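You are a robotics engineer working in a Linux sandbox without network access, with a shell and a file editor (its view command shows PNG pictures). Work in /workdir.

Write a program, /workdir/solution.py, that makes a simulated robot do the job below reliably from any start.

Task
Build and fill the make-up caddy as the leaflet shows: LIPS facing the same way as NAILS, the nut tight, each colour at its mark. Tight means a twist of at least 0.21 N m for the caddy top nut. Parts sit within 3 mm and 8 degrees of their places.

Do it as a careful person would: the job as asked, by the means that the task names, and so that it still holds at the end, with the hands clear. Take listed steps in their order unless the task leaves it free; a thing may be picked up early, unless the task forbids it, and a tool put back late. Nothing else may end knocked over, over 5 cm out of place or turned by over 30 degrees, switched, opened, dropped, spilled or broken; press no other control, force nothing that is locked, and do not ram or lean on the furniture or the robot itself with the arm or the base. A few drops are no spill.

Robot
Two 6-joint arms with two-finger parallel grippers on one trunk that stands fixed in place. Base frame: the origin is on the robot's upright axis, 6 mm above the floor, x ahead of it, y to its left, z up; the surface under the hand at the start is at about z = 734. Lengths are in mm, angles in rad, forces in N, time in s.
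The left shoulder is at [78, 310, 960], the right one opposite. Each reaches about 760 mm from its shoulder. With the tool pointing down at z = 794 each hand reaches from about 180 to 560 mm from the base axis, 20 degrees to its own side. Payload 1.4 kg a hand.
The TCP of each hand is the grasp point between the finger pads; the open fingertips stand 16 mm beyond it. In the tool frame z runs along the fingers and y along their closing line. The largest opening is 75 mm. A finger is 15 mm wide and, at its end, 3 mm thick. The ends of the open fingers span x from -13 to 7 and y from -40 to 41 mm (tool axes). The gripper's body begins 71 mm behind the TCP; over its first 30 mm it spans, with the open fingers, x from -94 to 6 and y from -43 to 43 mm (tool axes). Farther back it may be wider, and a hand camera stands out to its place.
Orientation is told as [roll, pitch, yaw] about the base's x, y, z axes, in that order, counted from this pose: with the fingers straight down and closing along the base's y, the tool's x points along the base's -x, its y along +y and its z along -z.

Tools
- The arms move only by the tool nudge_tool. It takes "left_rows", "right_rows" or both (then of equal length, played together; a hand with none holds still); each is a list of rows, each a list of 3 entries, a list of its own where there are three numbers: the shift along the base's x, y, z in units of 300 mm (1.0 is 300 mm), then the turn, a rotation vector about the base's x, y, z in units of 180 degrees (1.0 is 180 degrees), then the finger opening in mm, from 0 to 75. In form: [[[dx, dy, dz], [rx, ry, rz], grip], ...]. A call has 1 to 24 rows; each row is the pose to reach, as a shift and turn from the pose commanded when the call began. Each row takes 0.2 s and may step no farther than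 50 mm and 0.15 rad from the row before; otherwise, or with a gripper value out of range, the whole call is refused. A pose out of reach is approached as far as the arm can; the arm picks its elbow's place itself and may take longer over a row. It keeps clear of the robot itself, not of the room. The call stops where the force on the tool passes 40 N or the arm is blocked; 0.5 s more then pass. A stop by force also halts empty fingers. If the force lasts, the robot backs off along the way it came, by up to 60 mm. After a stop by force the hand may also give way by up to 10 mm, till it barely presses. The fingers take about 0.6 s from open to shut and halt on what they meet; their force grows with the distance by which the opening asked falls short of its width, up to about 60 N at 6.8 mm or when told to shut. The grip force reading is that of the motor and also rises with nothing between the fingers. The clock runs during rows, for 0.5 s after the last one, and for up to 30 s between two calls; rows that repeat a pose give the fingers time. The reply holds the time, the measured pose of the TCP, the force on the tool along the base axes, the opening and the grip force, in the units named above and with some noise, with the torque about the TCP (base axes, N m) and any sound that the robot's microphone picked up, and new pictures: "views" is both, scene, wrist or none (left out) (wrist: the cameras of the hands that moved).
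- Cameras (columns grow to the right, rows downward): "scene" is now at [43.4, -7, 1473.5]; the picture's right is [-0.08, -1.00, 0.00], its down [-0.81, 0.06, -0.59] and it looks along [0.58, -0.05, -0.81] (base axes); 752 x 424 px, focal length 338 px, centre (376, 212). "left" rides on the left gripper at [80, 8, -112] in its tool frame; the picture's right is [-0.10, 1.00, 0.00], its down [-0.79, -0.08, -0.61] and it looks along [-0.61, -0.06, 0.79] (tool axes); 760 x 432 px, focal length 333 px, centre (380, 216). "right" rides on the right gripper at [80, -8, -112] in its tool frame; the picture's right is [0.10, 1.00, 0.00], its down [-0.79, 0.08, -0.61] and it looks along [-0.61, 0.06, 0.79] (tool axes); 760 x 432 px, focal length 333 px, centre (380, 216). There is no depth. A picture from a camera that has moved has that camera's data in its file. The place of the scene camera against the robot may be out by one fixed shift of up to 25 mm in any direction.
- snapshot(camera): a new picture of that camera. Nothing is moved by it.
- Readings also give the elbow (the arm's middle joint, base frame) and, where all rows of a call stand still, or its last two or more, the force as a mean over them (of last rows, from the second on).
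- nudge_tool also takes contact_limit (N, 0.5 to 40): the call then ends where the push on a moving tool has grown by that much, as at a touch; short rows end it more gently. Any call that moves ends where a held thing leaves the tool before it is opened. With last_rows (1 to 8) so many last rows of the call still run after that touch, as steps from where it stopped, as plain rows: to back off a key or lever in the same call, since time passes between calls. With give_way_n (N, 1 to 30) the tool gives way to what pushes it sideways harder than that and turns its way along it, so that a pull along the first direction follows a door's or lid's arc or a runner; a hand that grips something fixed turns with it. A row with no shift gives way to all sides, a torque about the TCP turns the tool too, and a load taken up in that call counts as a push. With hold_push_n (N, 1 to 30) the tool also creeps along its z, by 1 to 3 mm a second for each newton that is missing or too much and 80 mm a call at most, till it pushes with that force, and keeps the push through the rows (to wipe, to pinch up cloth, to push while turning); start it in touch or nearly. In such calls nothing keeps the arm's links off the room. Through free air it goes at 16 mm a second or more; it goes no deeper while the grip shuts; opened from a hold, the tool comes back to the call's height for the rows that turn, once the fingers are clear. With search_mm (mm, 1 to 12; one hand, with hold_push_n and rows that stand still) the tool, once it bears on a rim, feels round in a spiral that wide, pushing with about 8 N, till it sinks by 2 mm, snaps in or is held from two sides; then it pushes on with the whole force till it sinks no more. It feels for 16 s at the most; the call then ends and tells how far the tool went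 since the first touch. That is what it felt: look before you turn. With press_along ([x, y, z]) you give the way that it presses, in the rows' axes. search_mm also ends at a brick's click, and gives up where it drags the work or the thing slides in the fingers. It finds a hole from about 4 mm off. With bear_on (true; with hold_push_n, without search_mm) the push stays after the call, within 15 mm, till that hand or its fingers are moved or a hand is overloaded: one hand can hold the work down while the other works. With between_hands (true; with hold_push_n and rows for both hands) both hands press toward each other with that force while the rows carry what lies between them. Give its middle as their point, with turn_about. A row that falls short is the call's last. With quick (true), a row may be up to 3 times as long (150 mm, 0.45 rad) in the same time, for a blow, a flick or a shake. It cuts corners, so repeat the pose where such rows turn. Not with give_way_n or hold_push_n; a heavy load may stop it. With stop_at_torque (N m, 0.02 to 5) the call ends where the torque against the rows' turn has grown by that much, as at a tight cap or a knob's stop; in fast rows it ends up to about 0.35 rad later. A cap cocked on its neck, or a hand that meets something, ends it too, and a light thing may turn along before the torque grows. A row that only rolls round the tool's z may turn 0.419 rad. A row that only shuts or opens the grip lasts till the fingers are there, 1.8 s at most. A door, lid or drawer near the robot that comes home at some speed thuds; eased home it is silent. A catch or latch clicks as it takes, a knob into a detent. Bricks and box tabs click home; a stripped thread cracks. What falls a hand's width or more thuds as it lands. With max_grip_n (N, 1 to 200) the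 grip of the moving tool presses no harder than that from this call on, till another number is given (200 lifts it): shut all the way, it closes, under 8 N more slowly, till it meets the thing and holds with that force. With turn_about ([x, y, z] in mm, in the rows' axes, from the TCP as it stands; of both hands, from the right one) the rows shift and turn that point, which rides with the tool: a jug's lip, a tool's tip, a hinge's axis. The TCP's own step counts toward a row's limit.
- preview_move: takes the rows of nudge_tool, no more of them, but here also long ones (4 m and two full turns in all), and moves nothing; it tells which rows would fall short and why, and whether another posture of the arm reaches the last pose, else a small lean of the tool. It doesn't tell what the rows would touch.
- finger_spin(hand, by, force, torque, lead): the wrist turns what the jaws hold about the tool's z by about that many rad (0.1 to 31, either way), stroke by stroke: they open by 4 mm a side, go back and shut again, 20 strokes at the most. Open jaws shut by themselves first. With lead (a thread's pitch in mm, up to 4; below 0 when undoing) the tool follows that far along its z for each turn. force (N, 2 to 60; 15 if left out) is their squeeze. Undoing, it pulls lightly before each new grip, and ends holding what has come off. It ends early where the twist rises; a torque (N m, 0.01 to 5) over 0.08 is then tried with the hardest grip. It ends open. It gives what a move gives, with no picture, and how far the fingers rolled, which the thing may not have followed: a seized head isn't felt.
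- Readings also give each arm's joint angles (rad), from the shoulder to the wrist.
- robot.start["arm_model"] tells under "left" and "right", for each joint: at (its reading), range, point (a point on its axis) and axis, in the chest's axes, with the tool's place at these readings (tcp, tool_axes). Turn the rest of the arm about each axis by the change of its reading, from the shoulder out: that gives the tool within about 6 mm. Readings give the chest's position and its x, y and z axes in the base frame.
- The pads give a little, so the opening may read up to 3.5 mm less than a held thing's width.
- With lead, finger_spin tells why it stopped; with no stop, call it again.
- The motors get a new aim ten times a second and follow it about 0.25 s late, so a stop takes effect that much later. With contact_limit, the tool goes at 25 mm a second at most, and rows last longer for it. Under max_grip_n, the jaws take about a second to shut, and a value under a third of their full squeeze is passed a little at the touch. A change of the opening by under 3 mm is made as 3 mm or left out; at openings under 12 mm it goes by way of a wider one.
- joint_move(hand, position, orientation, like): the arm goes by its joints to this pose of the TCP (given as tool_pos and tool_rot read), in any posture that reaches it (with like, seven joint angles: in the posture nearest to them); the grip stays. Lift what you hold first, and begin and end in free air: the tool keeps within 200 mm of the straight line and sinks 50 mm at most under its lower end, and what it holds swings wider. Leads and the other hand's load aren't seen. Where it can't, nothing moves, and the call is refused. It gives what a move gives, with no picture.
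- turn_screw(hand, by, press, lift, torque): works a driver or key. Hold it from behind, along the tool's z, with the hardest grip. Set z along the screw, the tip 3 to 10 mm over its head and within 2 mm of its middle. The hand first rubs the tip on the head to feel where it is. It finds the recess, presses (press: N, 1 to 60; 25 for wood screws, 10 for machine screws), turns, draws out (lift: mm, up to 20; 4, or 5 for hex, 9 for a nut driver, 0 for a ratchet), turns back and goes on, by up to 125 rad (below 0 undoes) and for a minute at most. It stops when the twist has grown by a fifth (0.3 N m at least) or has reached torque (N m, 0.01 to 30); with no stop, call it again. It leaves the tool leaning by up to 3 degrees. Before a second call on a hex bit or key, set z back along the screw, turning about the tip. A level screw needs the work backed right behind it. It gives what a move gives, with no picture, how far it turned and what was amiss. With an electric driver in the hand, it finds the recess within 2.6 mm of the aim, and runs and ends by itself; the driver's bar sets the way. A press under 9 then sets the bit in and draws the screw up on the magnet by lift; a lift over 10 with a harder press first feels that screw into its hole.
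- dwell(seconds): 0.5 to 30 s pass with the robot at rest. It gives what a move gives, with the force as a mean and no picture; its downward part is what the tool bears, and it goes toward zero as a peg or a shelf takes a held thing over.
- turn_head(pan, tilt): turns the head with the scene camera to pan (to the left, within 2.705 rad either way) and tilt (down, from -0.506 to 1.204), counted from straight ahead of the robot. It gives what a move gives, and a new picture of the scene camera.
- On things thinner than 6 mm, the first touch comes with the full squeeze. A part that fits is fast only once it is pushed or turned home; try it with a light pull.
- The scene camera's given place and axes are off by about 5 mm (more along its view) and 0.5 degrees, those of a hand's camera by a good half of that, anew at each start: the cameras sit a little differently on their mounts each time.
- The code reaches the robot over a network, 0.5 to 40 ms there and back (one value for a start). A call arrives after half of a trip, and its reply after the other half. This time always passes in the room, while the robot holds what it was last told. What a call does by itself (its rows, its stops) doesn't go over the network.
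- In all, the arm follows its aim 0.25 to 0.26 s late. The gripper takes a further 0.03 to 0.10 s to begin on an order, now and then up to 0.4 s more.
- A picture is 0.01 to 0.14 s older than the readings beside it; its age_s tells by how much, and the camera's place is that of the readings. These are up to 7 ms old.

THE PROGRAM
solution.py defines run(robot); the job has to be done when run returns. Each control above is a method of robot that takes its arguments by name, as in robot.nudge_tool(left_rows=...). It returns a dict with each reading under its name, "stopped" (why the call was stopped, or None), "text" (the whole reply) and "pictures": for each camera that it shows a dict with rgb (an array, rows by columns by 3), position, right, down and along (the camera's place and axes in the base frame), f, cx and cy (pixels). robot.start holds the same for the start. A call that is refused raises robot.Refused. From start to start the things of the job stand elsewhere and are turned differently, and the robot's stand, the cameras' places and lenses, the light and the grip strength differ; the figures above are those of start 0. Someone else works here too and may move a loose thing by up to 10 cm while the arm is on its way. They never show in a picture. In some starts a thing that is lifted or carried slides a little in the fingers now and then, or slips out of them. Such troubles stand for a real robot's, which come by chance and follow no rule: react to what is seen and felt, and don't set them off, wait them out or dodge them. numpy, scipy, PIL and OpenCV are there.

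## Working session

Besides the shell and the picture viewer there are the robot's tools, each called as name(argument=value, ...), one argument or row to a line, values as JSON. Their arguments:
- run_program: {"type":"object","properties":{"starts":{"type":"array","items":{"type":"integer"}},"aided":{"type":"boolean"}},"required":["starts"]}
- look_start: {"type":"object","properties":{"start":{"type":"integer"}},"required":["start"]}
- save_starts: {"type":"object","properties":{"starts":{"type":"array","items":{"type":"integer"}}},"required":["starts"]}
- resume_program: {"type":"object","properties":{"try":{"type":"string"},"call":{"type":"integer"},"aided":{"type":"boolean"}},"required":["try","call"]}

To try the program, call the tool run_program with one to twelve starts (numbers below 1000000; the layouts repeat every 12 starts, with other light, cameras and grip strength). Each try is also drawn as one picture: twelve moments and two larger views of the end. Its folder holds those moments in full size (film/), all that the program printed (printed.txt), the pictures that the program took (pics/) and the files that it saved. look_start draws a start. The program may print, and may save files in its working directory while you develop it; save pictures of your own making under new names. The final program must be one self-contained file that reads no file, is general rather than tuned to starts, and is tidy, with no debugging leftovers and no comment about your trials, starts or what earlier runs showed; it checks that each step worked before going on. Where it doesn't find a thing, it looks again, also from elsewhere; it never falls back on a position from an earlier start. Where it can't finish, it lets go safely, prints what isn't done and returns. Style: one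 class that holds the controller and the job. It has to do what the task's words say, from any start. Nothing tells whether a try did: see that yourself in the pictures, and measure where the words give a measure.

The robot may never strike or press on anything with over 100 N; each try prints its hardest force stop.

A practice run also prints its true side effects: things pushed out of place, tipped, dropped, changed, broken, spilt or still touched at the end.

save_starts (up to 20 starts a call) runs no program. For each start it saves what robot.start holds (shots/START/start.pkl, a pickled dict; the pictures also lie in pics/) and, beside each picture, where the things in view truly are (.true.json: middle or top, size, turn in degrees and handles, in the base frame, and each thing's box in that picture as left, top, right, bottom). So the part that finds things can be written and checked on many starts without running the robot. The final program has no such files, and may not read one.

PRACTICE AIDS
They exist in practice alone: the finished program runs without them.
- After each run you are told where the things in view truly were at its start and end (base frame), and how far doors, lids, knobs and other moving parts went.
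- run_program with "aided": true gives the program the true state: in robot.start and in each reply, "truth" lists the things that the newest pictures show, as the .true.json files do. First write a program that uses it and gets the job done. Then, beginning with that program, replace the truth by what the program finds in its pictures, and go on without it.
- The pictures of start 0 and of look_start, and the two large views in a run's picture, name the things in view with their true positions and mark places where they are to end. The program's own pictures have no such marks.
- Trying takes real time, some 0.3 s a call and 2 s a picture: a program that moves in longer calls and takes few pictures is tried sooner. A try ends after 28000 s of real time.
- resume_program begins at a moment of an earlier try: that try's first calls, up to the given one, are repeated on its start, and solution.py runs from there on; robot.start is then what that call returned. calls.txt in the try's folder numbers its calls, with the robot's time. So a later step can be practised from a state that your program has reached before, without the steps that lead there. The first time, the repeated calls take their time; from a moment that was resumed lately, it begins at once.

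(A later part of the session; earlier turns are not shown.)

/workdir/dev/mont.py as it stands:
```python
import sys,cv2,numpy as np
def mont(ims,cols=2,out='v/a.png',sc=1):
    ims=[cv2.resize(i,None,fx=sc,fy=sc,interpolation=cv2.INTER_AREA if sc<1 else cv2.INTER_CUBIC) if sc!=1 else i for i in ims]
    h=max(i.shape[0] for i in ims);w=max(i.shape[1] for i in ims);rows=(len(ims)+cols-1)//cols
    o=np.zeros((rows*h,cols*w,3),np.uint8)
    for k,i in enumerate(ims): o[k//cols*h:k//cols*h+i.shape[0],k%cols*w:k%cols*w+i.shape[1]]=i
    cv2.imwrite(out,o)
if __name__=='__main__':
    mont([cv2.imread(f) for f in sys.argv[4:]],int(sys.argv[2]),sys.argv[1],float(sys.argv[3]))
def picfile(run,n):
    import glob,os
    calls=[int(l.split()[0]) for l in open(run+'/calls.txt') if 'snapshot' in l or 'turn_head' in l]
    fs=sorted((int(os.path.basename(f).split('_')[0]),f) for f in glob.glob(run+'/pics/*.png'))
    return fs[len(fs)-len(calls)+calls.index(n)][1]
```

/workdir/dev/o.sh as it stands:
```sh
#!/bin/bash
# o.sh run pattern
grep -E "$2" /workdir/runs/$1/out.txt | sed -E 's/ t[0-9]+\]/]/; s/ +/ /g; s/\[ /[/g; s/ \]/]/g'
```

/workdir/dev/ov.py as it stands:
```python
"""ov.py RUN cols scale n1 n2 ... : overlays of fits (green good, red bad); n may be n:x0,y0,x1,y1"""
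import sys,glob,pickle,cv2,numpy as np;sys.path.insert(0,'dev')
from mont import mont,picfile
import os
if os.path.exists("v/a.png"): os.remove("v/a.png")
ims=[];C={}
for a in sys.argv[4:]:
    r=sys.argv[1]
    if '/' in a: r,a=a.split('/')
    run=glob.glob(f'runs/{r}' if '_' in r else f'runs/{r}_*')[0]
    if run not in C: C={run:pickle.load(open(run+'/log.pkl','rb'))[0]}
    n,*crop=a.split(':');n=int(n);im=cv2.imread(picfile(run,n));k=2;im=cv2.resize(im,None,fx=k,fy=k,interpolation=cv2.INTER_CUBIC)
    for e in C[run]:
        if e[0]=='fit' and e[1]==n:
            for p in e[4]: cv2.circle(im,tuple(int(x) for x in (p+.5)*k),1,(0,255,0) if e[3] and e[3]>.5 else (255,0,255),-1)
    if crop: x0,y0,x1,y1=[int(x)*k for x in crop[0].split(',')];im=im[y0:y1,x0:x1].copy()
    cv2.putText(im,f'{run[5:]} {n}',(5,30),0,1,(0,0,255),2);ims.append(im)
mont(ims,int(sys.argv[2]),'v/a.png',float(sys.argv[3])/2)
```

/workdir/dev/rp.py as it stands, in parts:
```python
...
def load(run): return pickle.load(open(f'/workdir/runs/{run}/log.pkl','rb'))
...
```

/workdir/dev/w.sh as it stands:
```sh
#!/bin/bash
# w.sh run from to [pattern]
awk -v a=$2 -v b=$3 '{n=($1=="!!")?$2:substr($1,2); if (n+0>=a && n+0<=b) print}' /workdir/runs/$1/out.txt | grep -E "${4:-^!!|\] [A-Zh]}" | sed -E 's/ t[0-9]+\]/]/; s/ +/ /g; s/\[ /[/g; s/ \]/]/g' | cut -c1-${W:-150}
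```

```bash
cd /workdir; W=110 dev/w.sh 024_start73 385 467 'TAKE|\. . (tier|base|brown)' | cut -c1-90; python3 dev/ov.py 024_start73 2 0.8 404 422 429 436 453 458; python3 - <<'EOF'
import pickle
ev,log=pickle.load(open('/workdir/runs/024_start73/log.pkl','rb'))
last=None
for n,name,k,r in log:
    if name=='snapshot':
        if n in(405,415,418,427,429,432,436,441,453,466): print(n,[(t['centre'],t['tilt']) for t in r['truth'] if 'tier' in t['name'] or 'base' in t['name']])
        for t in r['truth']:
            if 'brown' in t['name'] and t['centre']!=last and n<650: last=t['centre'];print(n,'brown',last,t['tilt'])
EOF
```

```text
[388] . r base q0.79 e0.79 p0.94 sh0.42 s0.4 d0.6 r0.1 
[388] . r tier q0.91 e0.92 p0.95 sh0.99 s1.4 d0.6 r0.1 
[388] TAKE tier left [659.7 128.5 761.8] yaw 110.3 tilt 13.0 tilt 50 [-55.3 34.3 24.4]
[392] . l tier q0.91 e0.91 p0.88 sh0.99 s0.6 d0.8 r0.2 
[396] . l tier q0.91 e0.91 p0.96 sh1.00 s0.6 d1.0 r0.1 
[399] . l tier q0.70 e0.89 p0.94 sh0.93 s6.9 d4.8 r1.8 
[402] . l tier q0.91 e0.92 p0.91 sh0.81 s1.4 d1.1 r0.7 
[404] . l tier q0.86 e0.87 p0.92 sh0.82 s1.3 d0.4 r0.2 
[404] . l base q0.35 e0.36 p0.60 sh0.10 s1.4 d1.8 r0.3 BAD
[404] . l base q0.34 e0.34 p0.60 sh0.09 s0.3 d0.3 r0.0 BAD
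[405] . r base q0.49 e0.81 p0.73 sh0.72 s9.0 d13.2 r0.8 BAD
[405] . r tier q0.93 e0.95 p0.71 sh0.65 s2.3 d3.0 r0.6 
[405] . r base q0.43 e0.48 p0.65 sh0.60 s3.3 d4.0 r0.9 BAD
[409] . l tier q0.86 e0.87 p0.93 sh0.83 s1.0 d0.1 r0.2 
[409] . l base q0.32 e0.32 p0.60 sh0.09 s0.5 d1.0 r0.2 BAD
[409] . l base q0.64 e0.65 p0.60 sh0.10 s1.9 d1.2 r0.3 
[412] . l tier q0.85 e0.85 p0.92 sh0.83 s0.5 d0.2 r0.1 
[412] . l base q0.42 e0.44 p0.60 sh0.09 s2.1 d3.3 r0.2 BAD
[412] . l base q0.52 e0.54 p0.60 sh0.10 s1.7 d0.3 r0.2 
[415] . l tier q0.84 e0.85 p0.93 sh0.82 s0.8 d0.2 r0.2 
[415] . l base q0.64 e0.69 p0.60 sh0.10 s3.5 d4.3 r0.3 
[415] . l brown lipstick q0.39 e0.42 p0.52 sh0.29 s0.2 d0.1 r0.0 BAD
[415] . l brown lipstick q0.39 e0.42 p0.52 sh0.29 s0.2 d0.1 r0.0 BAD
[418] . l tier q0.73 e0.75 p0.92 sh0.81 s1.9 d0.1 r0.7 
[418] . l base q0.64 e0.78 p0.60 sh0.07 s6.0 d0.4 r1.1 
[422] . l tier q0.76 e0.76 p0.92 sh0.80 s0.9 d0.2 r0.1 
[422] . l base q0.66 e0.73 p0.60 sh0.12 s4.1 d7.4 r0.5 
[422] . l brown lipstick q0.39 e0.39 p0.65 sh0.59 s1.0 d0.7 r0.1 BAD
[422] . l brown lipstick q0.37 e0.38 p0.65 sh0.59 s0.9 d1.7 r0.1 BAD
[422] . l brown lipstick q0.89 e0.91 p0.92 sh0.63 s1.8 d4.7 r21.9 
[423] . r base q0.32 e0.36 p0.91 sh0.61 s2.9 d0.9 r0.5 BAD
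[423] . r tier q0.34 e0.35 p0.60 sh0.60 s1.9 d1.2 r0.1 BAD
[423] . r base q0.70 e0.82 p0.72 sh0.72 s5.5 d9.6 r0.5 
[423] . r tier q0.35 e0.38 p0.66 sh0.60 s2.6 d1.1 r0.2 BAD
[427] . l tier q0.74 e0.74 p0.92 sh0.80 s1.2 d0.2 r0.2 
[427] . l base q0.88 e0.89 p0.60 sh0.08 s2.1 d4.3 r0.4 
[427] . l brown lipstick q0.74 e0.83 p0.84 sh0.35 s4.7 d11.1 r0.7 
[429] . l tier q0.87 e0.89 p0.94 sh0.92 s2.2 d7.7 r6.7 
[429] . l base q0.91 e0.93 p0.60 sh0.08 s1.8 d3.5 r0.3 
[429] . l brown lipstick q0.88 e0.89 p0.93 sh0.43 s1.4 d1.1 r1.3 
[432] . l tier q0.72 e0.72 p0.94 sh0.81 s0.3 d0.3 r0.4 
[432] . l base q0.89 e0.90 p0.60 sh0.07 s1.5 d0.2 r0.1 
[432] . l brown lipstick q0.88 e0.89 p0.95 sh0.54 s1.4 d12.2 r2.1 
[436] . l tier q0.85 e0.89 p0.95 sh0.91 s3.0 d6.2 r7.4 
[436] . l base q0.87 e0.88 p0.60 sh0.08 s1.2 d2.6 r0.3 
[440] . l tier q0.90 e0.92 p0.95 sh0.91 s2.1 d0.7 r0.7 
[440] . l brown lipstick q0.78 e0.79 p0.96 sh0.92 s1.9 d6.9 r1.1 
[441] . r base q0.92 e0.96 p0.78 sh0.53 s2.9 d1.1 r0.4 
[441] . r tier q0.39 e0.43 p0.60 sh0.68 s3.0 d1.0 r0.4 BAD
[441] . r tier q0.39 e0.42 p0.60 sh0.68 s3.0 d1.0 r0.5 BAD
[444] . l tier q0.89 e0.90 p0.95 sh0.91 s0.8 d0.2 r0.2 
[444] . l brown lipstick q0.82 e0.84 p0.93 sh0.53 s2.2 d4.3 r1.0 
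[447] . l tier q0.88 e0.89 p0.95 sh0.91 s1.1 d0.3 r0.3 
[447] . l brown lipstick q0.87 e0.88 p0.90 sh0.58 s1.6 d1.1 r1.2 
[449] . l tier q0.88 e0.89 p0.95 sh0.91 s0.7 d0.2 r0.1 
[449] . l brown lipstick q0.84 e0.86 p0.93 sh0.53 s1.9 d2.5 r0.9 
[453] . l tier q0.87 e0.90 p0.95 sh0.90 s2.4 d0.7 r0.6 
[457] . l tier q0.88 e0.88 p0.95 sh0.91 s0.7 d0.1 r0.2 
[457] . l brown lipstick q0.84 e0.84 p0.95 sh0.88 s1.4 d2.2 r0.6 
[458] . r base q0.86 e0.95 p0.78 sh0.53 s4.7 d1.6 r0.7 
[458] . r tier q0.42 e0.44 p0.60 sh0.69 s2.3 d0.8 r0.2 BAD
[458] . r tier q0.43 e0.45 p0.60 sh0.69 s2.2 d0.7 r0.2 BAD
[462] . l tier q0.90 e0.91 p0.95 sh0.91 s1.9 d0.6 r0.5 
[462] . l brown lipstick q0.83 e0.84 p0.91 sh0.54 s1.6 d1.6 r0.6 
[466] . l tier q0.88 e0.89 p0.95 sh0.88 s1.4 d0.2 r0.4 
4 brown [347.0, -430.0, 787.0] 0
405 [([334.0, -191.0, 806.0], 0), ([351.0, -187.0, 891.0], 3)]
415 [([334.0, -191.0, 806.0], 0), ([343.0, -187.0, 880.0], 1)]
418 [([334.0, -191.0, 806.0], 0), ([344.0, -195.0, 878.0], 4)]
427 [([334.0, -191.0, 806.0], 0), ([329.0, -191.0, 879.0], 1)]
429 [([334.0, -191.0, 806.0], 0), ([331.0, -189.0, 882.0], 1)]
432 [([334.0, -191.0, 806.0], 0), ([332.0, -186.0, 886.0], 8)]
436 [([334.0, -191.0, 806.0], 0), ([334.0, -189.0, 854.0], 8)]
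441 [([334.0, -191.0, 806.0], 0), ([331.0, -186.0, 912.0], 14)]
453 [([334.0, -191.0, 806.0], 0), ([332.0, -189.0, 861.0], 16)]
466 [([334.0, -191.0, 806.0], 0), ([332.0, -189.0, 861.0], 16)]
```

View /workdir/v/a.png

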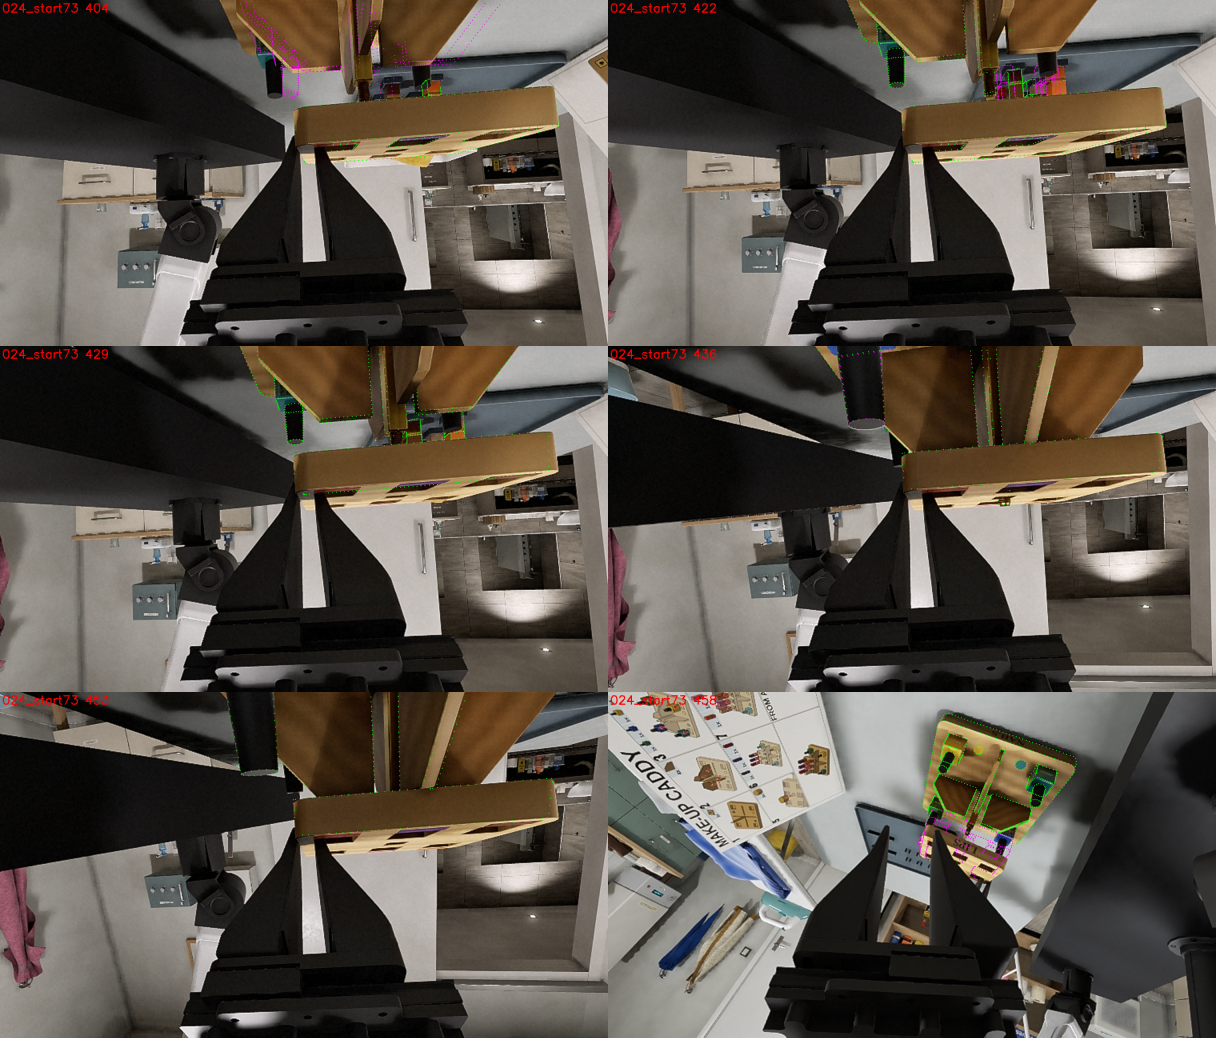

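```bash
cd /workdir; ls; ls dev dev/src; wc dev/src/*; cat dev/b.sh; cat dev/w.sh; cat dev/u.sh
```

```text
__pycache__
dev
pics
runs
shots
solution.py
start0
v
dev:
arm.pkl
b.sh
ck.py
core.py
e1.py
e2.py
e3.py
e4.py
e5.py
e6.py
ed.py
exlib.py
g1.py
g10.py
g2.py
g3.py
g4.py
g5.py
g6.py
g7.py
g8.py
g9.py
gf.py
h1.py
h2.py
k1.py
kin.py
lint.py
m1.py
mont.py
mounts.pkl
o.sh
ov.py
rp.py
sh.py
src
src_018
src_020
src_021
src_022
src_024
t1.py
t10.py
t11.py
t12.py
t13.py
t14.py
t15.py
t16.py
t17.py
t18.py
t19.py
t2.py
t20.py
t21.py
t22.py
t23.py
t3.py
t4.py
t5.pkl
t5.py
t6.py
t7.py
t8.py
t9.py
tr.py
u.sh
w.sh
x1.py
x2.py
x3.py
x4.py

dev/src:
p1.py
p2.py
p3.py
p4.py
p5.py
p6.py
p7.py
p8.py
p9.py
wrap.py
   218   1231   8522 dev/src/p1.py
   283   2237  15530 dev/src/p2.py
   301   2018  16546 dev/src/p3.py
   579   3649  32277 dev/src/p4.py
   195   1353  11746 dev/src/p5.py
   207   1300  11190 dev/src/p6.py
    95    588   5203 dev/src/p7.py
    79    473   4439 dev/src/p8.py
   230   1295  11907 dev/src/p9.py
    94    814   6762 dev/src/wrap.py
  2281  14958 124122 total
#!/bin/bash
# b.sh [final]
cd /workdir; cat dev/src/p[0-9].py > dev/core.py; if [ "$1" = final ]; then cp dev/core.py solution.py; else cat dev/core.py dev/src/wrap.py $@ > solution.py; fi; python3 -m py_compile solution.py
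#!/bin/bash
# w.sh run from to [pattern]
awk -v a=$2 -v b=$3 '{n=($1=="!!")?$2:substr($1,2); if (n+0>=a && n+0<=b) print}' /workdir/runs/$1/out.txt | grep -E "${4:-^!!|\] [A-Zh]}" | sed -E 's/ t[0-9]+\]/]/; s/ +/ /g; s/\[ /[/g; s/ \]/]/g' | cut -c1-${W:-150}
#!/bin/bash
# u.sh run pattern : unique lines
/workdir/dev/o.sh $1 "$2" | awk '!s[$0]++' | cut -c1-${W:-140}
```

```bash
cd /workdir; cat dev/src/p4.py
```

```text
# ---------------------------------------------------------------- room to move

ROBOT_BOXES = np.array([[-100, 0, 875, 275, 430, 35], [-100, 0, 1200, 220, 200, 350]], float)
TABLE_BOX = np.array([[500, 0, -500, 2000, 2000, 500]], float)
SWING_RADIUS = 550.0
AWKWARD = 5.5  # how much dearer than the best pick a way of handling may be before a better one is prepared


def gather_boxes(groups):
    """Joins groups (pose, boxes [centre, half size] in its frame) for box_distance."""
    axes, centres, halves = [], [], []
    for pose, boxes in groups:
        axes += [pose[:3, :3]] * len(boxes)
        centres.append(boxes[:, :3] + pose[:3, 3] @ pose[:3, :3])
        halves.append(boxes[:, 3:])
    return np.array(axes), np.vstack(centres), np.vstack(halves)


def box_distance(boxes, pose, balls, enough=40.0):
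    """The least distance between boxes and balls in the frame of pose; below 0 they overlap."""
    axes, centres, halves = boxes
    points = apply(pose, balls[:, :3])
    middle = points.mean(0)
    extent = (norm(points - middle, axis=1) + balls[:, 3]).max()
    near = (np.abs(middle @ axes - centres) - halves).max(1) < extent + enough
    if not near.any():
        return enough
    out = np.abs(axes[near].transpose(0, 2, 1) @ points.T - centres[near, :, None]) - halves[near, :, None]
    distance = norm(np.maximum(out, 0), axis=1) + np.minimum(out.max(1), 0) - balls[:, 3]
    return min(enough, float(distance.min()))


def fences(tray, side):
    """Boxes that stand for whatever is behind a tray and on its outer side."""
    axes = shift(*tray[:3, 3]) @ turn(Z, wrap(yaw_of(tray), QUARTER))
    return axes, np.array([[410, 0, 0, 200, 500, 300], [0, 250 * side, 0, 135, 100, 116]], float)


def shape_balls(shape):
    return np.c_[shape.coarse.points, shape.coarse.bevel]


class CaddyBuilder:
    """Holds what is known of the room and the robot, drives the arms and does the job."""

    def __init__(self, robot):
        self.robot = robot
        self.frames, self.covariance = [], np.zeros((0, 0))
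        self.table = self.add_frame("table", None, shift(z=738), [0, 0, 10, 0, 0, 0])
        self.scene = self.add_frame("scene", None, IDENTITY, np.zeros(6))
        self.arms = [self.add_arm(name) for name in SIDES]
        self.things, self.fences, self.steps = [], [], []
        self.base, = self.add_things("base", base_shape(), ["wood"])
        self.trays = self.add_things("tray", tray_shape(), ["tray"] * 2)
        self.tier, = self.add_things("tier", tier_shape(), ["wood"])
        self.dividers = self.add_things("divider", divider_shape(), ["wood"] * 4)
        self.nut, = self.add_things("nut", nut_shape(), ["brass"])
        self.varnishes = self.add_things("varnish", varnish_shape(), VARNISH_POCKETS)
        self.lipsticks = self.add_things("lipstick", lipstick_shape(), ["lipstick"] * 6)

    # ------------------------------------------------------------ the estimate

    def add_frame(self, name, parent, pose, sigma, **more):
        """A pose against a parent frame, whose error is a part of the filter's state."""
        count = len(self.covariance)
        self.covariance = block_diag(self.covariance, spread(sigma)) if count else spread(sigma)
        self.frames.append(Record(index=slice(count, count + 6), name=name, parent=parent, pose=pose,
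                                  arm=None, **more))
        return self.frames[-1]

    def add_arm(self, name):
        side, start = SIDES[name], self.robot.start
        q, count = read_joints(start, name), len(self.covariance)
        self.covariance = block_diag(self.covariance, spread(JOINT_ERROR))
        arm = Record(index=slice(count, count + 6), name=name, side=side, q=q, command=q, offsets=np.zeros(6),
                     droop=np.zeros(6), gap=start[name + "_finger_gap"], opening=75.0, held=None, grasp=None,
                     twist=0.0, busy=True, rest=side * max(0.0, -q[0]))
        arm.shoulder = self.add_frame("shoulder", None, shoulder_pose(side) @ turn(Y, -0.013),
                                      [9, 3, 2, 0.002, 0.006, 0.001])
        arm.tool = self.add_frame("tool", arm.shoulder, IDENTITY, np.zeros(6))
        arm.tool.arm = arm
        mount = inverse(shoulder_pose(side) @ arm_chain(side, q)[0]) @ camera_pose(start["pictures"][name])
        arm.camera = self.add_frame(name, arm.tool, mount, [2, 2, 3, 0.003, 0.003, 0.003])
        return arm

    def add_things(self, kind, shape, colours):
        things = [self.add_frame(f"{colour} {kind}" if len(set(colours)) > 1 else kind, self.table, IDENTITY,
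                                 np.zeros(6), kind=kind, shape=shape, colour=colour, fit=None, found=False,
                                 known=False, strayed=False, sightings=0, area=None, tints=[], ends=math.inf,
                                 misses=[], duds=[])
                  for colour in colours]
        self.things += things
        return things

    def true_joints(self, arm):
        return arm.q + arm.offsets + arm_sag(arm.side, arm.q) + JOINT_PLAY * np.tanh((arm.q - arm.command) / 0.003)

    def pose(self, frame):
        """Where a frame is thought to be, in the robot's base frame."""
        if frame is None:
            return IDENTITY
        link = arm_chain(frame.arm.side, self.true_joints(frame.arm))[0] if frame.arm else IDENTITY
        return self.pose(frame.parent) @ link @ frame.pose

    def place_of(self, frame):
        return self.pose(frame)[:3, 3]

    def relative(self, origin, frame):
        return inverse(self.pose(origin)) @ self.pose(frame)

    def on_table(self, pose):
        return shift(*pose[:2, 3], self.place_of(self.table)[Z]) @ turn(Z, yaw_of(pose))

    def riders(self, thing):
        """A thing and all that sits on it."""
        return [thing] + [rider for other in self.things if other.parent is thing for rider in self.riders(other)]

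    def placed(self, thing):
        """Whether a thing has been found, and so has what it sits on."""
        return thing.found and (thing.parent not in self.things or self.placed(thing.parent))

    def sensitivity(self, origin, frame):
        """How the state's errors move a frame against another, as a twist in its own axes."""
        slope = np.zeros((6, len(self.covariance)))
        for link, sign in ((frame, 1), (origin, -1)):
            while link is not None:
                slope[:, link.index] += sign * adjoint(self.pose(link))
                if link.arm:
                    jacobian = arm_jacobian(link.arm.side, self.true_joints(link.arm))
                    slope[:, link.arm.index] += sign * adjoint(self.pose(link.parent)) @ jacobian
                link = link.parent
        return adjoint(inverse(self.pose(frame))) @ slope

    def put(self, frame, parent, pose, covariance):
        """Starts a frame's estimate afresh at a pose in the base frame."""
        frame.parent, frame.pose = parent, inverse(self.pose(parent)) @ pose
        self.forget(frame, covariance)

    def rehang(self, frame, parent):
        """Ties a frame to another parent, keeping what is known of it."""
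        change = np.eye(len(self.covariance))
        change[frame.index] = self.sensitivity(parent, frame)
        frame.parent, frame.pose = parent, self.relative(parent, frame)
        self.covariance = change @ self.covariance @ change.T

    def forget(self, part, covariance):
        self.covariance[part.index] = self.covariance[:, part.index] = 0
        self.loosen(part, covariance)

    def loosen(self, part, covariance):
        self.covariance[part.index, part.index] += covariance

    def read(self, reply, moved=None):
        for arm in self.arms:
            if arm.name + "_joint angles" in reply:
                q = read_joints(reply, arm.name)
                travel = np.abs(q - arm.q).max()
                arm.q, arm.gap, arm.twist = q, reply[arm.name + "_finger_gap"], reply[arm.name + "_ft_torque"][Z]
                if travel > 0.004 or arm is moved:
                    self.loosen(arm, travel * spread(JOINT_ERROR / 25))
                    self.loosen(arm.shoulder, travel * spread([0.3, 0.3, 0.3, 0, 0, 0]))
                    arm.tool.pose = IDENTITY
                    root = adjoint(inverse(arm_chain(arm.side, q)[0])) @ arm_jacobian(arm.side, q) * JOINT_WOBBLE
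                    self.forget(arm.tool, root @ root.T + spread([0.25] * 3 + [0.001] * 3))

    # ------------------------------------------------------------ looking

    def blockers(self, view, without):
        into = inverse(self.pose(view.camera))
        return [(into @ self.pose(thing), thing.shape) for thing in self.things
                if self.placed(thing) and thing is not without]

    def expect(self, view, frame, shape):
        """A frame's pose before a camera, the covariance of that pose, and how it depends on the state."""
        pose, slope = self.relative(view.camera, frame), self.sensitivity(view.camera, frame)
        floor = np.repeat([0.1, 0.15 / shape.size], 3)
        if frame in self.dividers and edge_on(pose):
            floor += [3, 0, 3, 0, 0.08, 0]
        return pose, slope @ self.covariance @ slope.T + spread(floor, shift(*shape.centre)), slope

    def allow_for_slip(self, view, arm):
        """Loosens the estimate of a held thing if the view fits clearly better with a slip in the fingers."""
        thing = arm.held
        (expected, prior, _), blockers = self.expect(view, thing, thing.shape), self.blockers(view, thing)
        if edge_on(expected) if thing in self.dividers else view.camera is not arm.camera:
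            return
        slip = spread([4.5, 0.2, 4.5, 0.005, 0.17, 0.005], arm.grasp.pose)
        slip += spread([0, 0, 0, 0, 0, 0.3 * (thing in self.varnishes)])
        calm, moved = (fit_shape(view, thing.shape, thing.colour, expected, covariance, blockers)
                       for covariance in (prior, prior + slip))
        if calm and moved and moved.quality > GOOD_FIT and moved.edges > calm.edges + 0.1:
            self.loosen(thing, slip)

    def measure(self, view, frame, shape, colour, blockers, start=None):
        """Fits a frame's shape where it is expected, and corrects the estimate by a good fit."""
        expected, prior, slope = self.expect(view, frame, shape)
        if start is None:
            fit = fit_shape(view, shape, colour, expected, prior, blockers)
        else:
            fit = refine(view, shape, colour, expected, prior, start, blockers)
        if fit and frame is self.base:
            matches = [spot_match(view, shape, fit.pose @ turn(Z, k * QUARTER), blockers) for k in range(4)]
            fit.quality *= max(matches) < 0.8 or matches[0] > 0.3 or not matches[0]
        if fit and fit.quality > GOOD_FIT:
            stiffness = np.linalg.inv(prior)
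            gain = self.covariance @ slope.T @ stiffness
            self.covariance -= gain @ (prior - np.linalg.inv(stiffness + fit.information)) @ gain.T
            self.covariance = (self.covariance + self.covariance.T) / 2
            step = gain @ fit.twist
            for part in self.frames:
                part.pose = part.pose @ from_twist(step[part.index])
            for arm in self.arms:
                arm.offsets = arm.offsets + step[arm.index]
        return fit

    def sees(self, view, thing, start=None):
        """Measures a thing in a view and tells whether it is there."""
        blockers = self.blockers(view, thing)
        gleaming = thing in self.lipsticks and thing.parent is self.tier
        thing.fit = self.measure(view, thing, thing.shape, None if gleaming else thing.colour, blockers, start)
        if not self.in_sight(thing):
            return False
        if thing.strayed and thing.parent is self.table:
            self.prop_up(thing, self.place_of(view.camera))
        if thing.fit.quality > SURE_FIT + 0.08 * (thing in self.dividers) and self.telling(thing, thing.fit, 0.4):
            thing.sightings += 1
        index, weight = visible_skin(view, thing.shape, thing.fit.pose, blockers)
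        sides = view.soft[index][(weight > 0.1) & (np.abs(thing.shape.skin[:, 5]) < 0.5)]
        if len(sides) > 2:
            thing.tints.append(np.median(sides, axis=0) / view.white)
        return True

    def prop_up(self, thing, eye):
        """Moves the estimate of a thing toward the eye if it has sunk into what the thing rests on."""
        balls, sight = shape_balls(thing.shape), eye - self.place_of(thing)
        points = apply(self.pose(thing), balls[:, :3])
        sunk = self.place_of(self.table)[Z] + self.support(thing, points).min() - (points[:, Z] - balls[:, 3]).min()
        if sunk > 0:
            thing.pose = shift(*sight * sunk / max(sight[Z], 50)) @ thing.pose
            self.loosen(thing, spread(sunk * np.array([0.4, 0.4, 0.4, 0.005, 0.005, 0.005])))

    def telling(self, thing, fit, share):
        """Whether enough of a thing shows in a fit to tell it from other edges."""
        return fit.share > share and not (thing in self.dividers and edge_on(fit.pose, 0.12))

    @staticmethod
    def in_sight(thing):
        return bool(thing.fit and thing.fit.quality > GOOD_FIT)

    def should_show(self, view, thing):
        """Whether a view had to show a loose thing well. One that is not yet confirmed is doubted sooner."""
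        share = 0.3 if thing.sightings < 2 and thing is not self.base else 0.5
        return (thing.parent is self.table and thing.fit and (thing.fit.share > share or thing.fit.length > 500)
                and unit(self.place_of(view.camera) - self.place_of(thing))[Z] > GRAZING)

    def picture(self, arm=None):
        camera = arm.camera if arm else self.scene
        view = make_view(self.robot.snapshot(camera=camera.name)["pictures"][camera.name])
        view.camera = camera
        for each in self.arms:
            cover_hand(view, self.relative(camera, each.tool), each.gap)
            if each is not arm:
                cover_balls(view, inverse(self.pose(camera)), self.arm_balls(each)[1 if arm else 0:])
        return view

    def support(self, thing, points):
        """The height over the table of what a thing would rest on at these points."""
        if thing.parent is self.base:
            return np.full(len(points), TIER_SEAT)
        height = np.zeros(len(points))
        floor = RAIL_TOP if thing is self.tier else TRAY_FLOOR
        tops = [(tray, floor) for tray in self.trays] + [(self.base, BASE_TOP)]
        for below, top in tops + [(self.tier, TIER_SEAT + TIER_TOP)] * (self.tier.parent is self.base):
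            if below.found and thing.kind not in ("base", "tray"):
                local = apply(inverse(self.pose(below)), points)
                height[(np.abs(local[:, :2]) < below.shape.boxes[:, 3:5].max(0)).all(1)] = top
        return height

    def candidates(self, view, thing, rest, near, radius, depth):
        """Poses of a thing, resting as in rest, that put its middle on a pixel of its colour."""
        shape, camera, table = thing.shape, self.pose(view.camera), self.place_of(self.table)[Z]
< truncated lines 283-316 >
...kers)
        core = np.r_[shape.centre, 0][None] if shape.spots or self.steps else shape_balls(shape)
        load = [(self.relative(thing, rider), rider.shape) for rider in self.riders(thing)[1:]]
        rise, lean = self.leeway(thing)
        scale = max(2.0, shape.size * view.f / norm(near - camera[:3, 3]) / 28)
        matches = []
        for attitude in attitudes(thing.kind) if self.steps else [IDENTITY]:
            poses = self.candidates(view, thing, resting(shape, attitude), near, radius, depth)
            if len(poses):
                poses = poses[np.argsort(-rate_poses(view, shape, thing.colour, into @ poses, scale, depth))[:1500]]
            for _ in range(8 if shape.size > 150 else 5):
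                if not len(poses):
                    break
                pose = poses[0]
                poses = poses[(norm(poses[:, :3, 3] - pose[:3, 3], axis=1) > shape.size / 8)
                              | ((poses[:, :3, :3] * pose[:3, :3]).sum((1, 2)) < 2.8)]
                axes = inverse(pose) @ shift(*apply(pose, shape.centre))
                prior = spread([shape.size / 25 + rise / 2] * 2 + [rise, lean, lean, 0.1], axes)
                hiding = blockers + [(into @ pose @ at, rider) for at, rider in load]
                fit = fit_shape(view, shape, thing.colour, into @ pose, prior, hiding, depth)
                if (fit and self.telling(thing, fit, 0.3)
                        and box_distance(others, camera @ fit.pose, core) > (-30 if shape.spots else -5)
                        and not self.ruled_out(thing, apply(camera @ fit.pose, shape.centre))):
                    fit.quality -= max(0.0, borrowed(view, shape, fit.pose, blockers) - 0.15)
                    matches.append(Record(fit=fit, pose=pose, blockers=hiding))
        return max(matches, key=lambda match: match.fit.quality + 0.2 * match.fit.share, default=None)

    def hunt(self, view, thing, bar=SURE_FIT):
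        """Searches a view for a thing and takes it into the estimate. A covered base is found by its tier."""
        marker = self.tier if self.tier.parent is thing else thing
        shape, mount = marker.shape, self.relative(thing, marker)
        others = self.obstacles(without=self.riders(thing) + self.trays)
        match = self.best_match(view, marker, thing.area, others)
        thing.fit = match and match.fit
        if not match or match.fit.quality < bar:
            return False
        facing = IDENTITY
        if shape.spots:
            ahead, back = (spot_match(view, shape, match.fit.pose @ turn(Z, angle), match.blockers)
                           for angle in (0, math.pi))
            habit = 0.6 * math.cos(yaw_of(match.pose) - yaw_of(self.pose(marker))) if thing.known else 0.0
            if max(ahead, back) < 0.55 and abs(ahead - back + habit) < 0.5:
                return False
            facing = turn(Z, math.pi * (ahead - back + habit < 0))
        pose = match.pose @ facing @ inverse(mount)
        pose = self.on_table(pose) if thing is self.base else pose
        axes = inverse(pose) @ shift(*apply(pose, thing.shape.centre))
        rise, lean = (6, 0.03) if thing in self.trays else (0.4, 0.6 / thing.shape.size)
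        upset = thing is not self.base or tilt_of(self.pose(view.camera) @ match.fit.pose) > 2 * DEG
        if thing is self.tier or self.steps and upset:
            rise, lean = self.leeway(thing)
        self.put(thing, self.table, pose, spread([60, 60, rise, lean, lean, 0.5], axes))
        thing.sightings, thing.tints, thing.found = 0, [], True
        thing.strayed = bool(self.steps) and thing.kind in LOW_GRIPS
        if self.steps and thing.kind in ("lipstick", "nut"):
            thing.ends = 0.0 if has_fallen(pose) else 15.0
        thing.found = self.sees(view, marker, match.fit.pose @ facing)
        thing.known |= thing.found
        return thing.found

    def check_ends(self, view, thing):
        """Turns the estimate of a part end over end once the views so far speak for that."""
        flip, blockers = turn_about(thing.shape.centre, [math.pi, 0, 0]), self.blockers(view, thing)
        kept, flipped = (end_evidence(view, thing, thing.fit.pose @ way, blockers) for way in (IDENTITY, flip))
        thing.ends += kept - flipped
        if thing.ends < 0:
            thing.ends, thing.sightings = -thing.ends, 1
            self.put(thing, self.table, self.pose(thing) @ flip,
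                     spread([4, 4, 4, 0.06, 0.06, 0.02], shift(*thing.shape.centre)))

    def observe(self, view):
        """Measures all that a hand's camera shows, and searches the view for what is missing."""
        arm, shown = view.camera.parent.arm, []
        self.loosen(self.tier, spread([0, 0, 0, 0, 0, 0.03 * (self.tier.parent is self.base)]))
        for thing in self.things:
            thing.fit = None
            if self.placed(thing) and thing.kind != "tray":
                line = outline(view, thing.shape, self.relative(view.camera, thing), self.blockers(view, thing))
                if line.share > 0.3 or line.length > 250:
                    shown.append((line.length, thing))
        shown = [thing for _, thing in sorted(shown, key=lambda entry: -entry[0])]
        for each in self.arms:
            if each.held:
                self.allow_for_slip(view, each)
        missed = [thing for thing in shown if not self.sees(view, thing)]
        if missed and all(thing in missed for thing in shown if thing is not arm.held):
            self.loosen(arm.tool, 9 * self.covariance[arm.tool.index, arm.tool.index])
        for thing in missed:
            if self.should_show(view, thing):
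                self.loosen(thing, spread([2, 2, 0.2, 0.005, 0.005, 3 / thing.shape.size]))
            if not self.sees(view, thing) and self.should_show(view, thing):
                if thing.sightings < 2 and thing is not self.base:
                    thing.found = thing.known = False
                elif (thing.fit.quality < 0.4 and thing.fit.edges < 0.52
                      and not (self.tier.parent is thing and self.in_sight(self.tier))):
                    thing.found, thing.area = False, (self.place_of(thing), 170)
        for bar in (0.82, SURE_FIT):
            absent = []
            for thing in self.things:
                hopeful = bar > SURE_FIT or self.in_sight(thing) or not thing.fit
                if thing.area and not thing.found and hopeful and thing.name not in absent:
                    absent += [] if self.hunt(view, thing, bar) else [thing.name]
        for thing in self.things:
            if thing.ends < 60 and thing.found and thing.parent is self.table and self.in_sight(thing):
                self.check_ends(view, thing)

    def look(self, arm):
        self.observe(self.picture(arm))

    def calibrate_camera(self, arm):
        """Finds the hand camera's true place on the hand from the outline of the fingers."""
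        for gap in (75, 30, 52):
            self.grip(arm, gap)
            view = self.picture(arm)
            view.covered[3:-3, 3:-3] = 0
            self.measure(view, arm.tool, finger_shape(arm.gap, arm.camera.pose[Y, 3]), None, [])

    # ------------------------------------------------------------ moving

    def solve(self, arm, pose, margin=0.03):
        """The command that brings the tool truly to a pose, or None."""
        q = arm_joints(arm.side, inverse(arm.shoulder.pose) @ pose)
        if q is None:
            return None
        q = q - arm.offsets + arm.droop
        if (q < JOINT_RANGE[0] + margin).any() or (q > JOINT_RANGE[1] - margin).any():
            return None
        return q - arm_sag(arm.side, q)

    def tool_at(self, arm, command):
        q = command - arm.droop
        return arm.shoulder.pose @ arm_chain(arm.side, q + arm.offsets + arm_sag(arm.side, q))[0]

    def leaned(self, arm, pose, pivot=None, margin=0.1, most=70):
        """The pose, tipped about pivot toward or away from the shoulder till it is in reach, or None."""
        pivot = pose[:3, 3] if pivot is None else pivot
        axes = shift(*pivot) @ turn(Z, self.heading(arm, pivot))
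        local = inverse(axes) @ pose
        for angle in sorted(np.arange(-min(most, 30), most + 1, 1.5), key=abs):
            tipped = axes @ turn(Y, -angle * DEG) @ local
            if self.solve(arm, tipped, margin) is not None:
                return tipped
        return None

    def play(self, arm, commands, **options):
        """Plays one row for each joint command. Tells whether all ran; a stop resets the commands of both arms."""
        for first in range(0, len(commands), 24):
            batch, start = commands[first:first + 24], arm_chain(arm.side, arm.command)[0]
            poses = [arm_chain(arm.side, q)[0] for q in batch]
            rows = [[((pose[:3, 3] - start[:3, 3]) / 300).tolist(),
                     (to_twist(pose @ inverse(start))[3:] / math.pi).tolist(), arm.opening] for pose in poses]
            reply = self.robot.nudge_tool(**{arm.name + "_rows": rows}, **options)
            arm.command = batch[-1]
            self.read(reply, arm)
            if reply["stopped"] or any("out of reach" in key for key in reply):
                for each in self.arms if reply["stopped"] else [arm]:
                    each.command = each.q
                return False
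        return True

    def ramp(self, arm, start, end, step):
        """Joint commands from start to end, at most step mm (or as many fifths of a degree) apart."""
        count = 1
        while True:
            commands = np.linspace(start, end, count + 1)
            poses = [arm_chain(arm.side, q)[0] for q in commands]
            twists = np.array([to_twist(inverse(a) @ b) for a, b in zip(poses, poses[1:])])
            worst = max(norm(twists[:, :3], axis=1).max(), 300 * norm(twists[:, 3:], axis=1).max()) / step
            if worst <= 1:
                return list(commands[1:])
            count = max(count + 1, int(count * worst))

    def grip(self, arm, opening):
        arm.opening = float(min(opening, 75))
        self.play(arm, [arm.command] * 3)

    def obstacles(self, arm=None, without=(), extra=()):
        """Boxes round all that is known; for an arm, round the other arm too."""
        groups = [(IDENTITY, ROBOT_BOXES), (self.pose(self.table), TABLE_BOX), *self.fences, *extra]
        groups += [(self.pose(thing), thing.shape.boxes) for thing in self.things
                   if thing.known and not thing.parent.arm and thing not in without]
        if arm:
            balls = self.arm_balls(self.other(arm))
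            groups.append((IDENTITY, np.c_[balls, balls[:, 3], balls[:, 3]]))
        return gather_boxes(groups)

    def other(self, arm):
        return self.arms[arm is self.arms[0]]

    def arm_balls(self, arm):
        """A whole arm, roughly, as balls in the base frame."""
        tool, joints, _ = arm_chain(arm.side, self.true_joints(arm))
        hand = np.array([[0, 0, -10, 42], [-42, 0, -75, 62], [-44, 0, -130, 48], [75, 0, -125, 36]])
        links = np.vstack([np.linspace(a, b, 6) for a, b in zip(joints[1:3], joints[2:4])] + [joints[4]])
        points = apply(arm.shoulder.pose, np.vstack([apply(tool, hand[:, :3]), links]))
        return np.c_[points, np.r_[hand[:, 3], np.full(len(links), 48)]]

    def load_balls(self, arm):
        balls = hand_balls(arm.side, round(max(arm.gap, arm.opening)))
        if arm.held:
            load = shape_balls(arm.held.shape)
            balls = np.vstack([balls, np.c_[apply(arm.held.pose, load[:, :3]), load[:, 3]]])
        return balls

    def way_out(self, arm, pose, height, swinging):
        """Commands that lead from a pose up to a height and, ahead of a swing, in from the back of the table."""
        outward, rise = pose[:2, 3] - arm.shoulder.pose[:2, 3], max(0.0, height - pose[Z, 3])
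        moves = [shift(z=rise)] if rise > 5 else []
        if swinging and norm(outward) > SWING_RADIUS + 10:
            moves.append(shift(*SWING_RADIUS * unit(outward) - outward, rise))
        vias = [self.leaned(arm, move @ pose) for move in moves]
        return [self.solve(arm, via) for via in vias if via is not None]

    def travel(self, arm, pose, step=40.0):
        """Goes to a pose by the lowest way that keeps clear of everything."""
        boxes, balls = self.obstacles(arm), self.load_balls(arm)
        start, (goal,) = self.tool_at(arm, arm.command), self.commands_for(arm, [pose])
        ends = [(end[:3, 3], box_distance(boxes, end, balls) - 2) for end in (start, pose)]
        low, best = min(start[Z, 3], pose[Z, 3]), None
        for height in low + np.array([0, 40, 80, 120, 160, 210, 270]):
            out, back = (self.way_out(arm, end, height, abs(goal[0] - arm.command[0]) > 0.15) for end in (start, pose))
            corners = [arm.command, *out, *back[::-1], goal]
            lack = 0.0
            for a, b in zip(corners, corners[1:]):
                for q in self.ramp(arm, a, b, 20):
                    at = self.tool_at(arm, q)
                    wanted = min([25.0] + [room + 0.1 * norm(at[:2, 3] - place[:2]) for place, room in ends])
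                    lack = max(lack, wanted - box_distance(boxes, at, balls))
            if best is None or lack < best[0] - 1:
                best = lack, corners
            if lack < 1:
                break
        commands = []
        for a, b in zip(best[1], best[1][1:]):
            commands += self.ramp(arm, a, b, step) + [b]
        return self.play(arm, commands)

    def heading(self, arm, point):
        x, y, _ = point - arm.shoulder.pose[:3, 3]
        return math.atan2(y, x)

    def park(self, arm):
        """Folds an arm up, its camera toward the base. It stays over the table, where the room is known."""
        target = self.place_of(self.base) + 60 * UP
        outward = min(arm.side * arm.rest, arm.side * self.heading(arm, target) + 1.25)
        wrists = product(np.linspace(0.9, 1.4, 4), np.linspace(0.9, 2.24, 9), np.linspace(-1.8, 1.8, 13))
        poses = [self.tool_at(arm, np.r_[-outward, FOLDED, wrist]) for wrist in wrists]
        sights = np.array([unit(apply(inverse(pose @ arm.camera.pose), target)) for pose in poses])
        self.travel(arm, poses[np.argmax(sights @ PAST_FINGERS - 0.06 * np.array(poses)[:, Z, Z])])

    def engage(self, arm):
        """Clears the work area of the other arm."""
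        if self.other(arm).busy:
            self.park(self.other(arm))
        arm.busy, self.other(arm).busy = True, False

    def point_at(self, arm, point, distance, yaw=0.0, tilt=0.0):
        """Puts a point into the free part of a hand's view (yaw counts from the arm's heading), if it can."""
        pose = pointing(point, self.heading(arm, point) + yaw, tilt) @ shift(0.4 * distance - 35, 0, -distance)
        pose = self.leaned(arm, pose, point)
        if pose is not None and box_distance(self.obstacles(arm), pose, self.load_balls(arm)) > 25:
            return self.travel(arm, pose)
        return False
```

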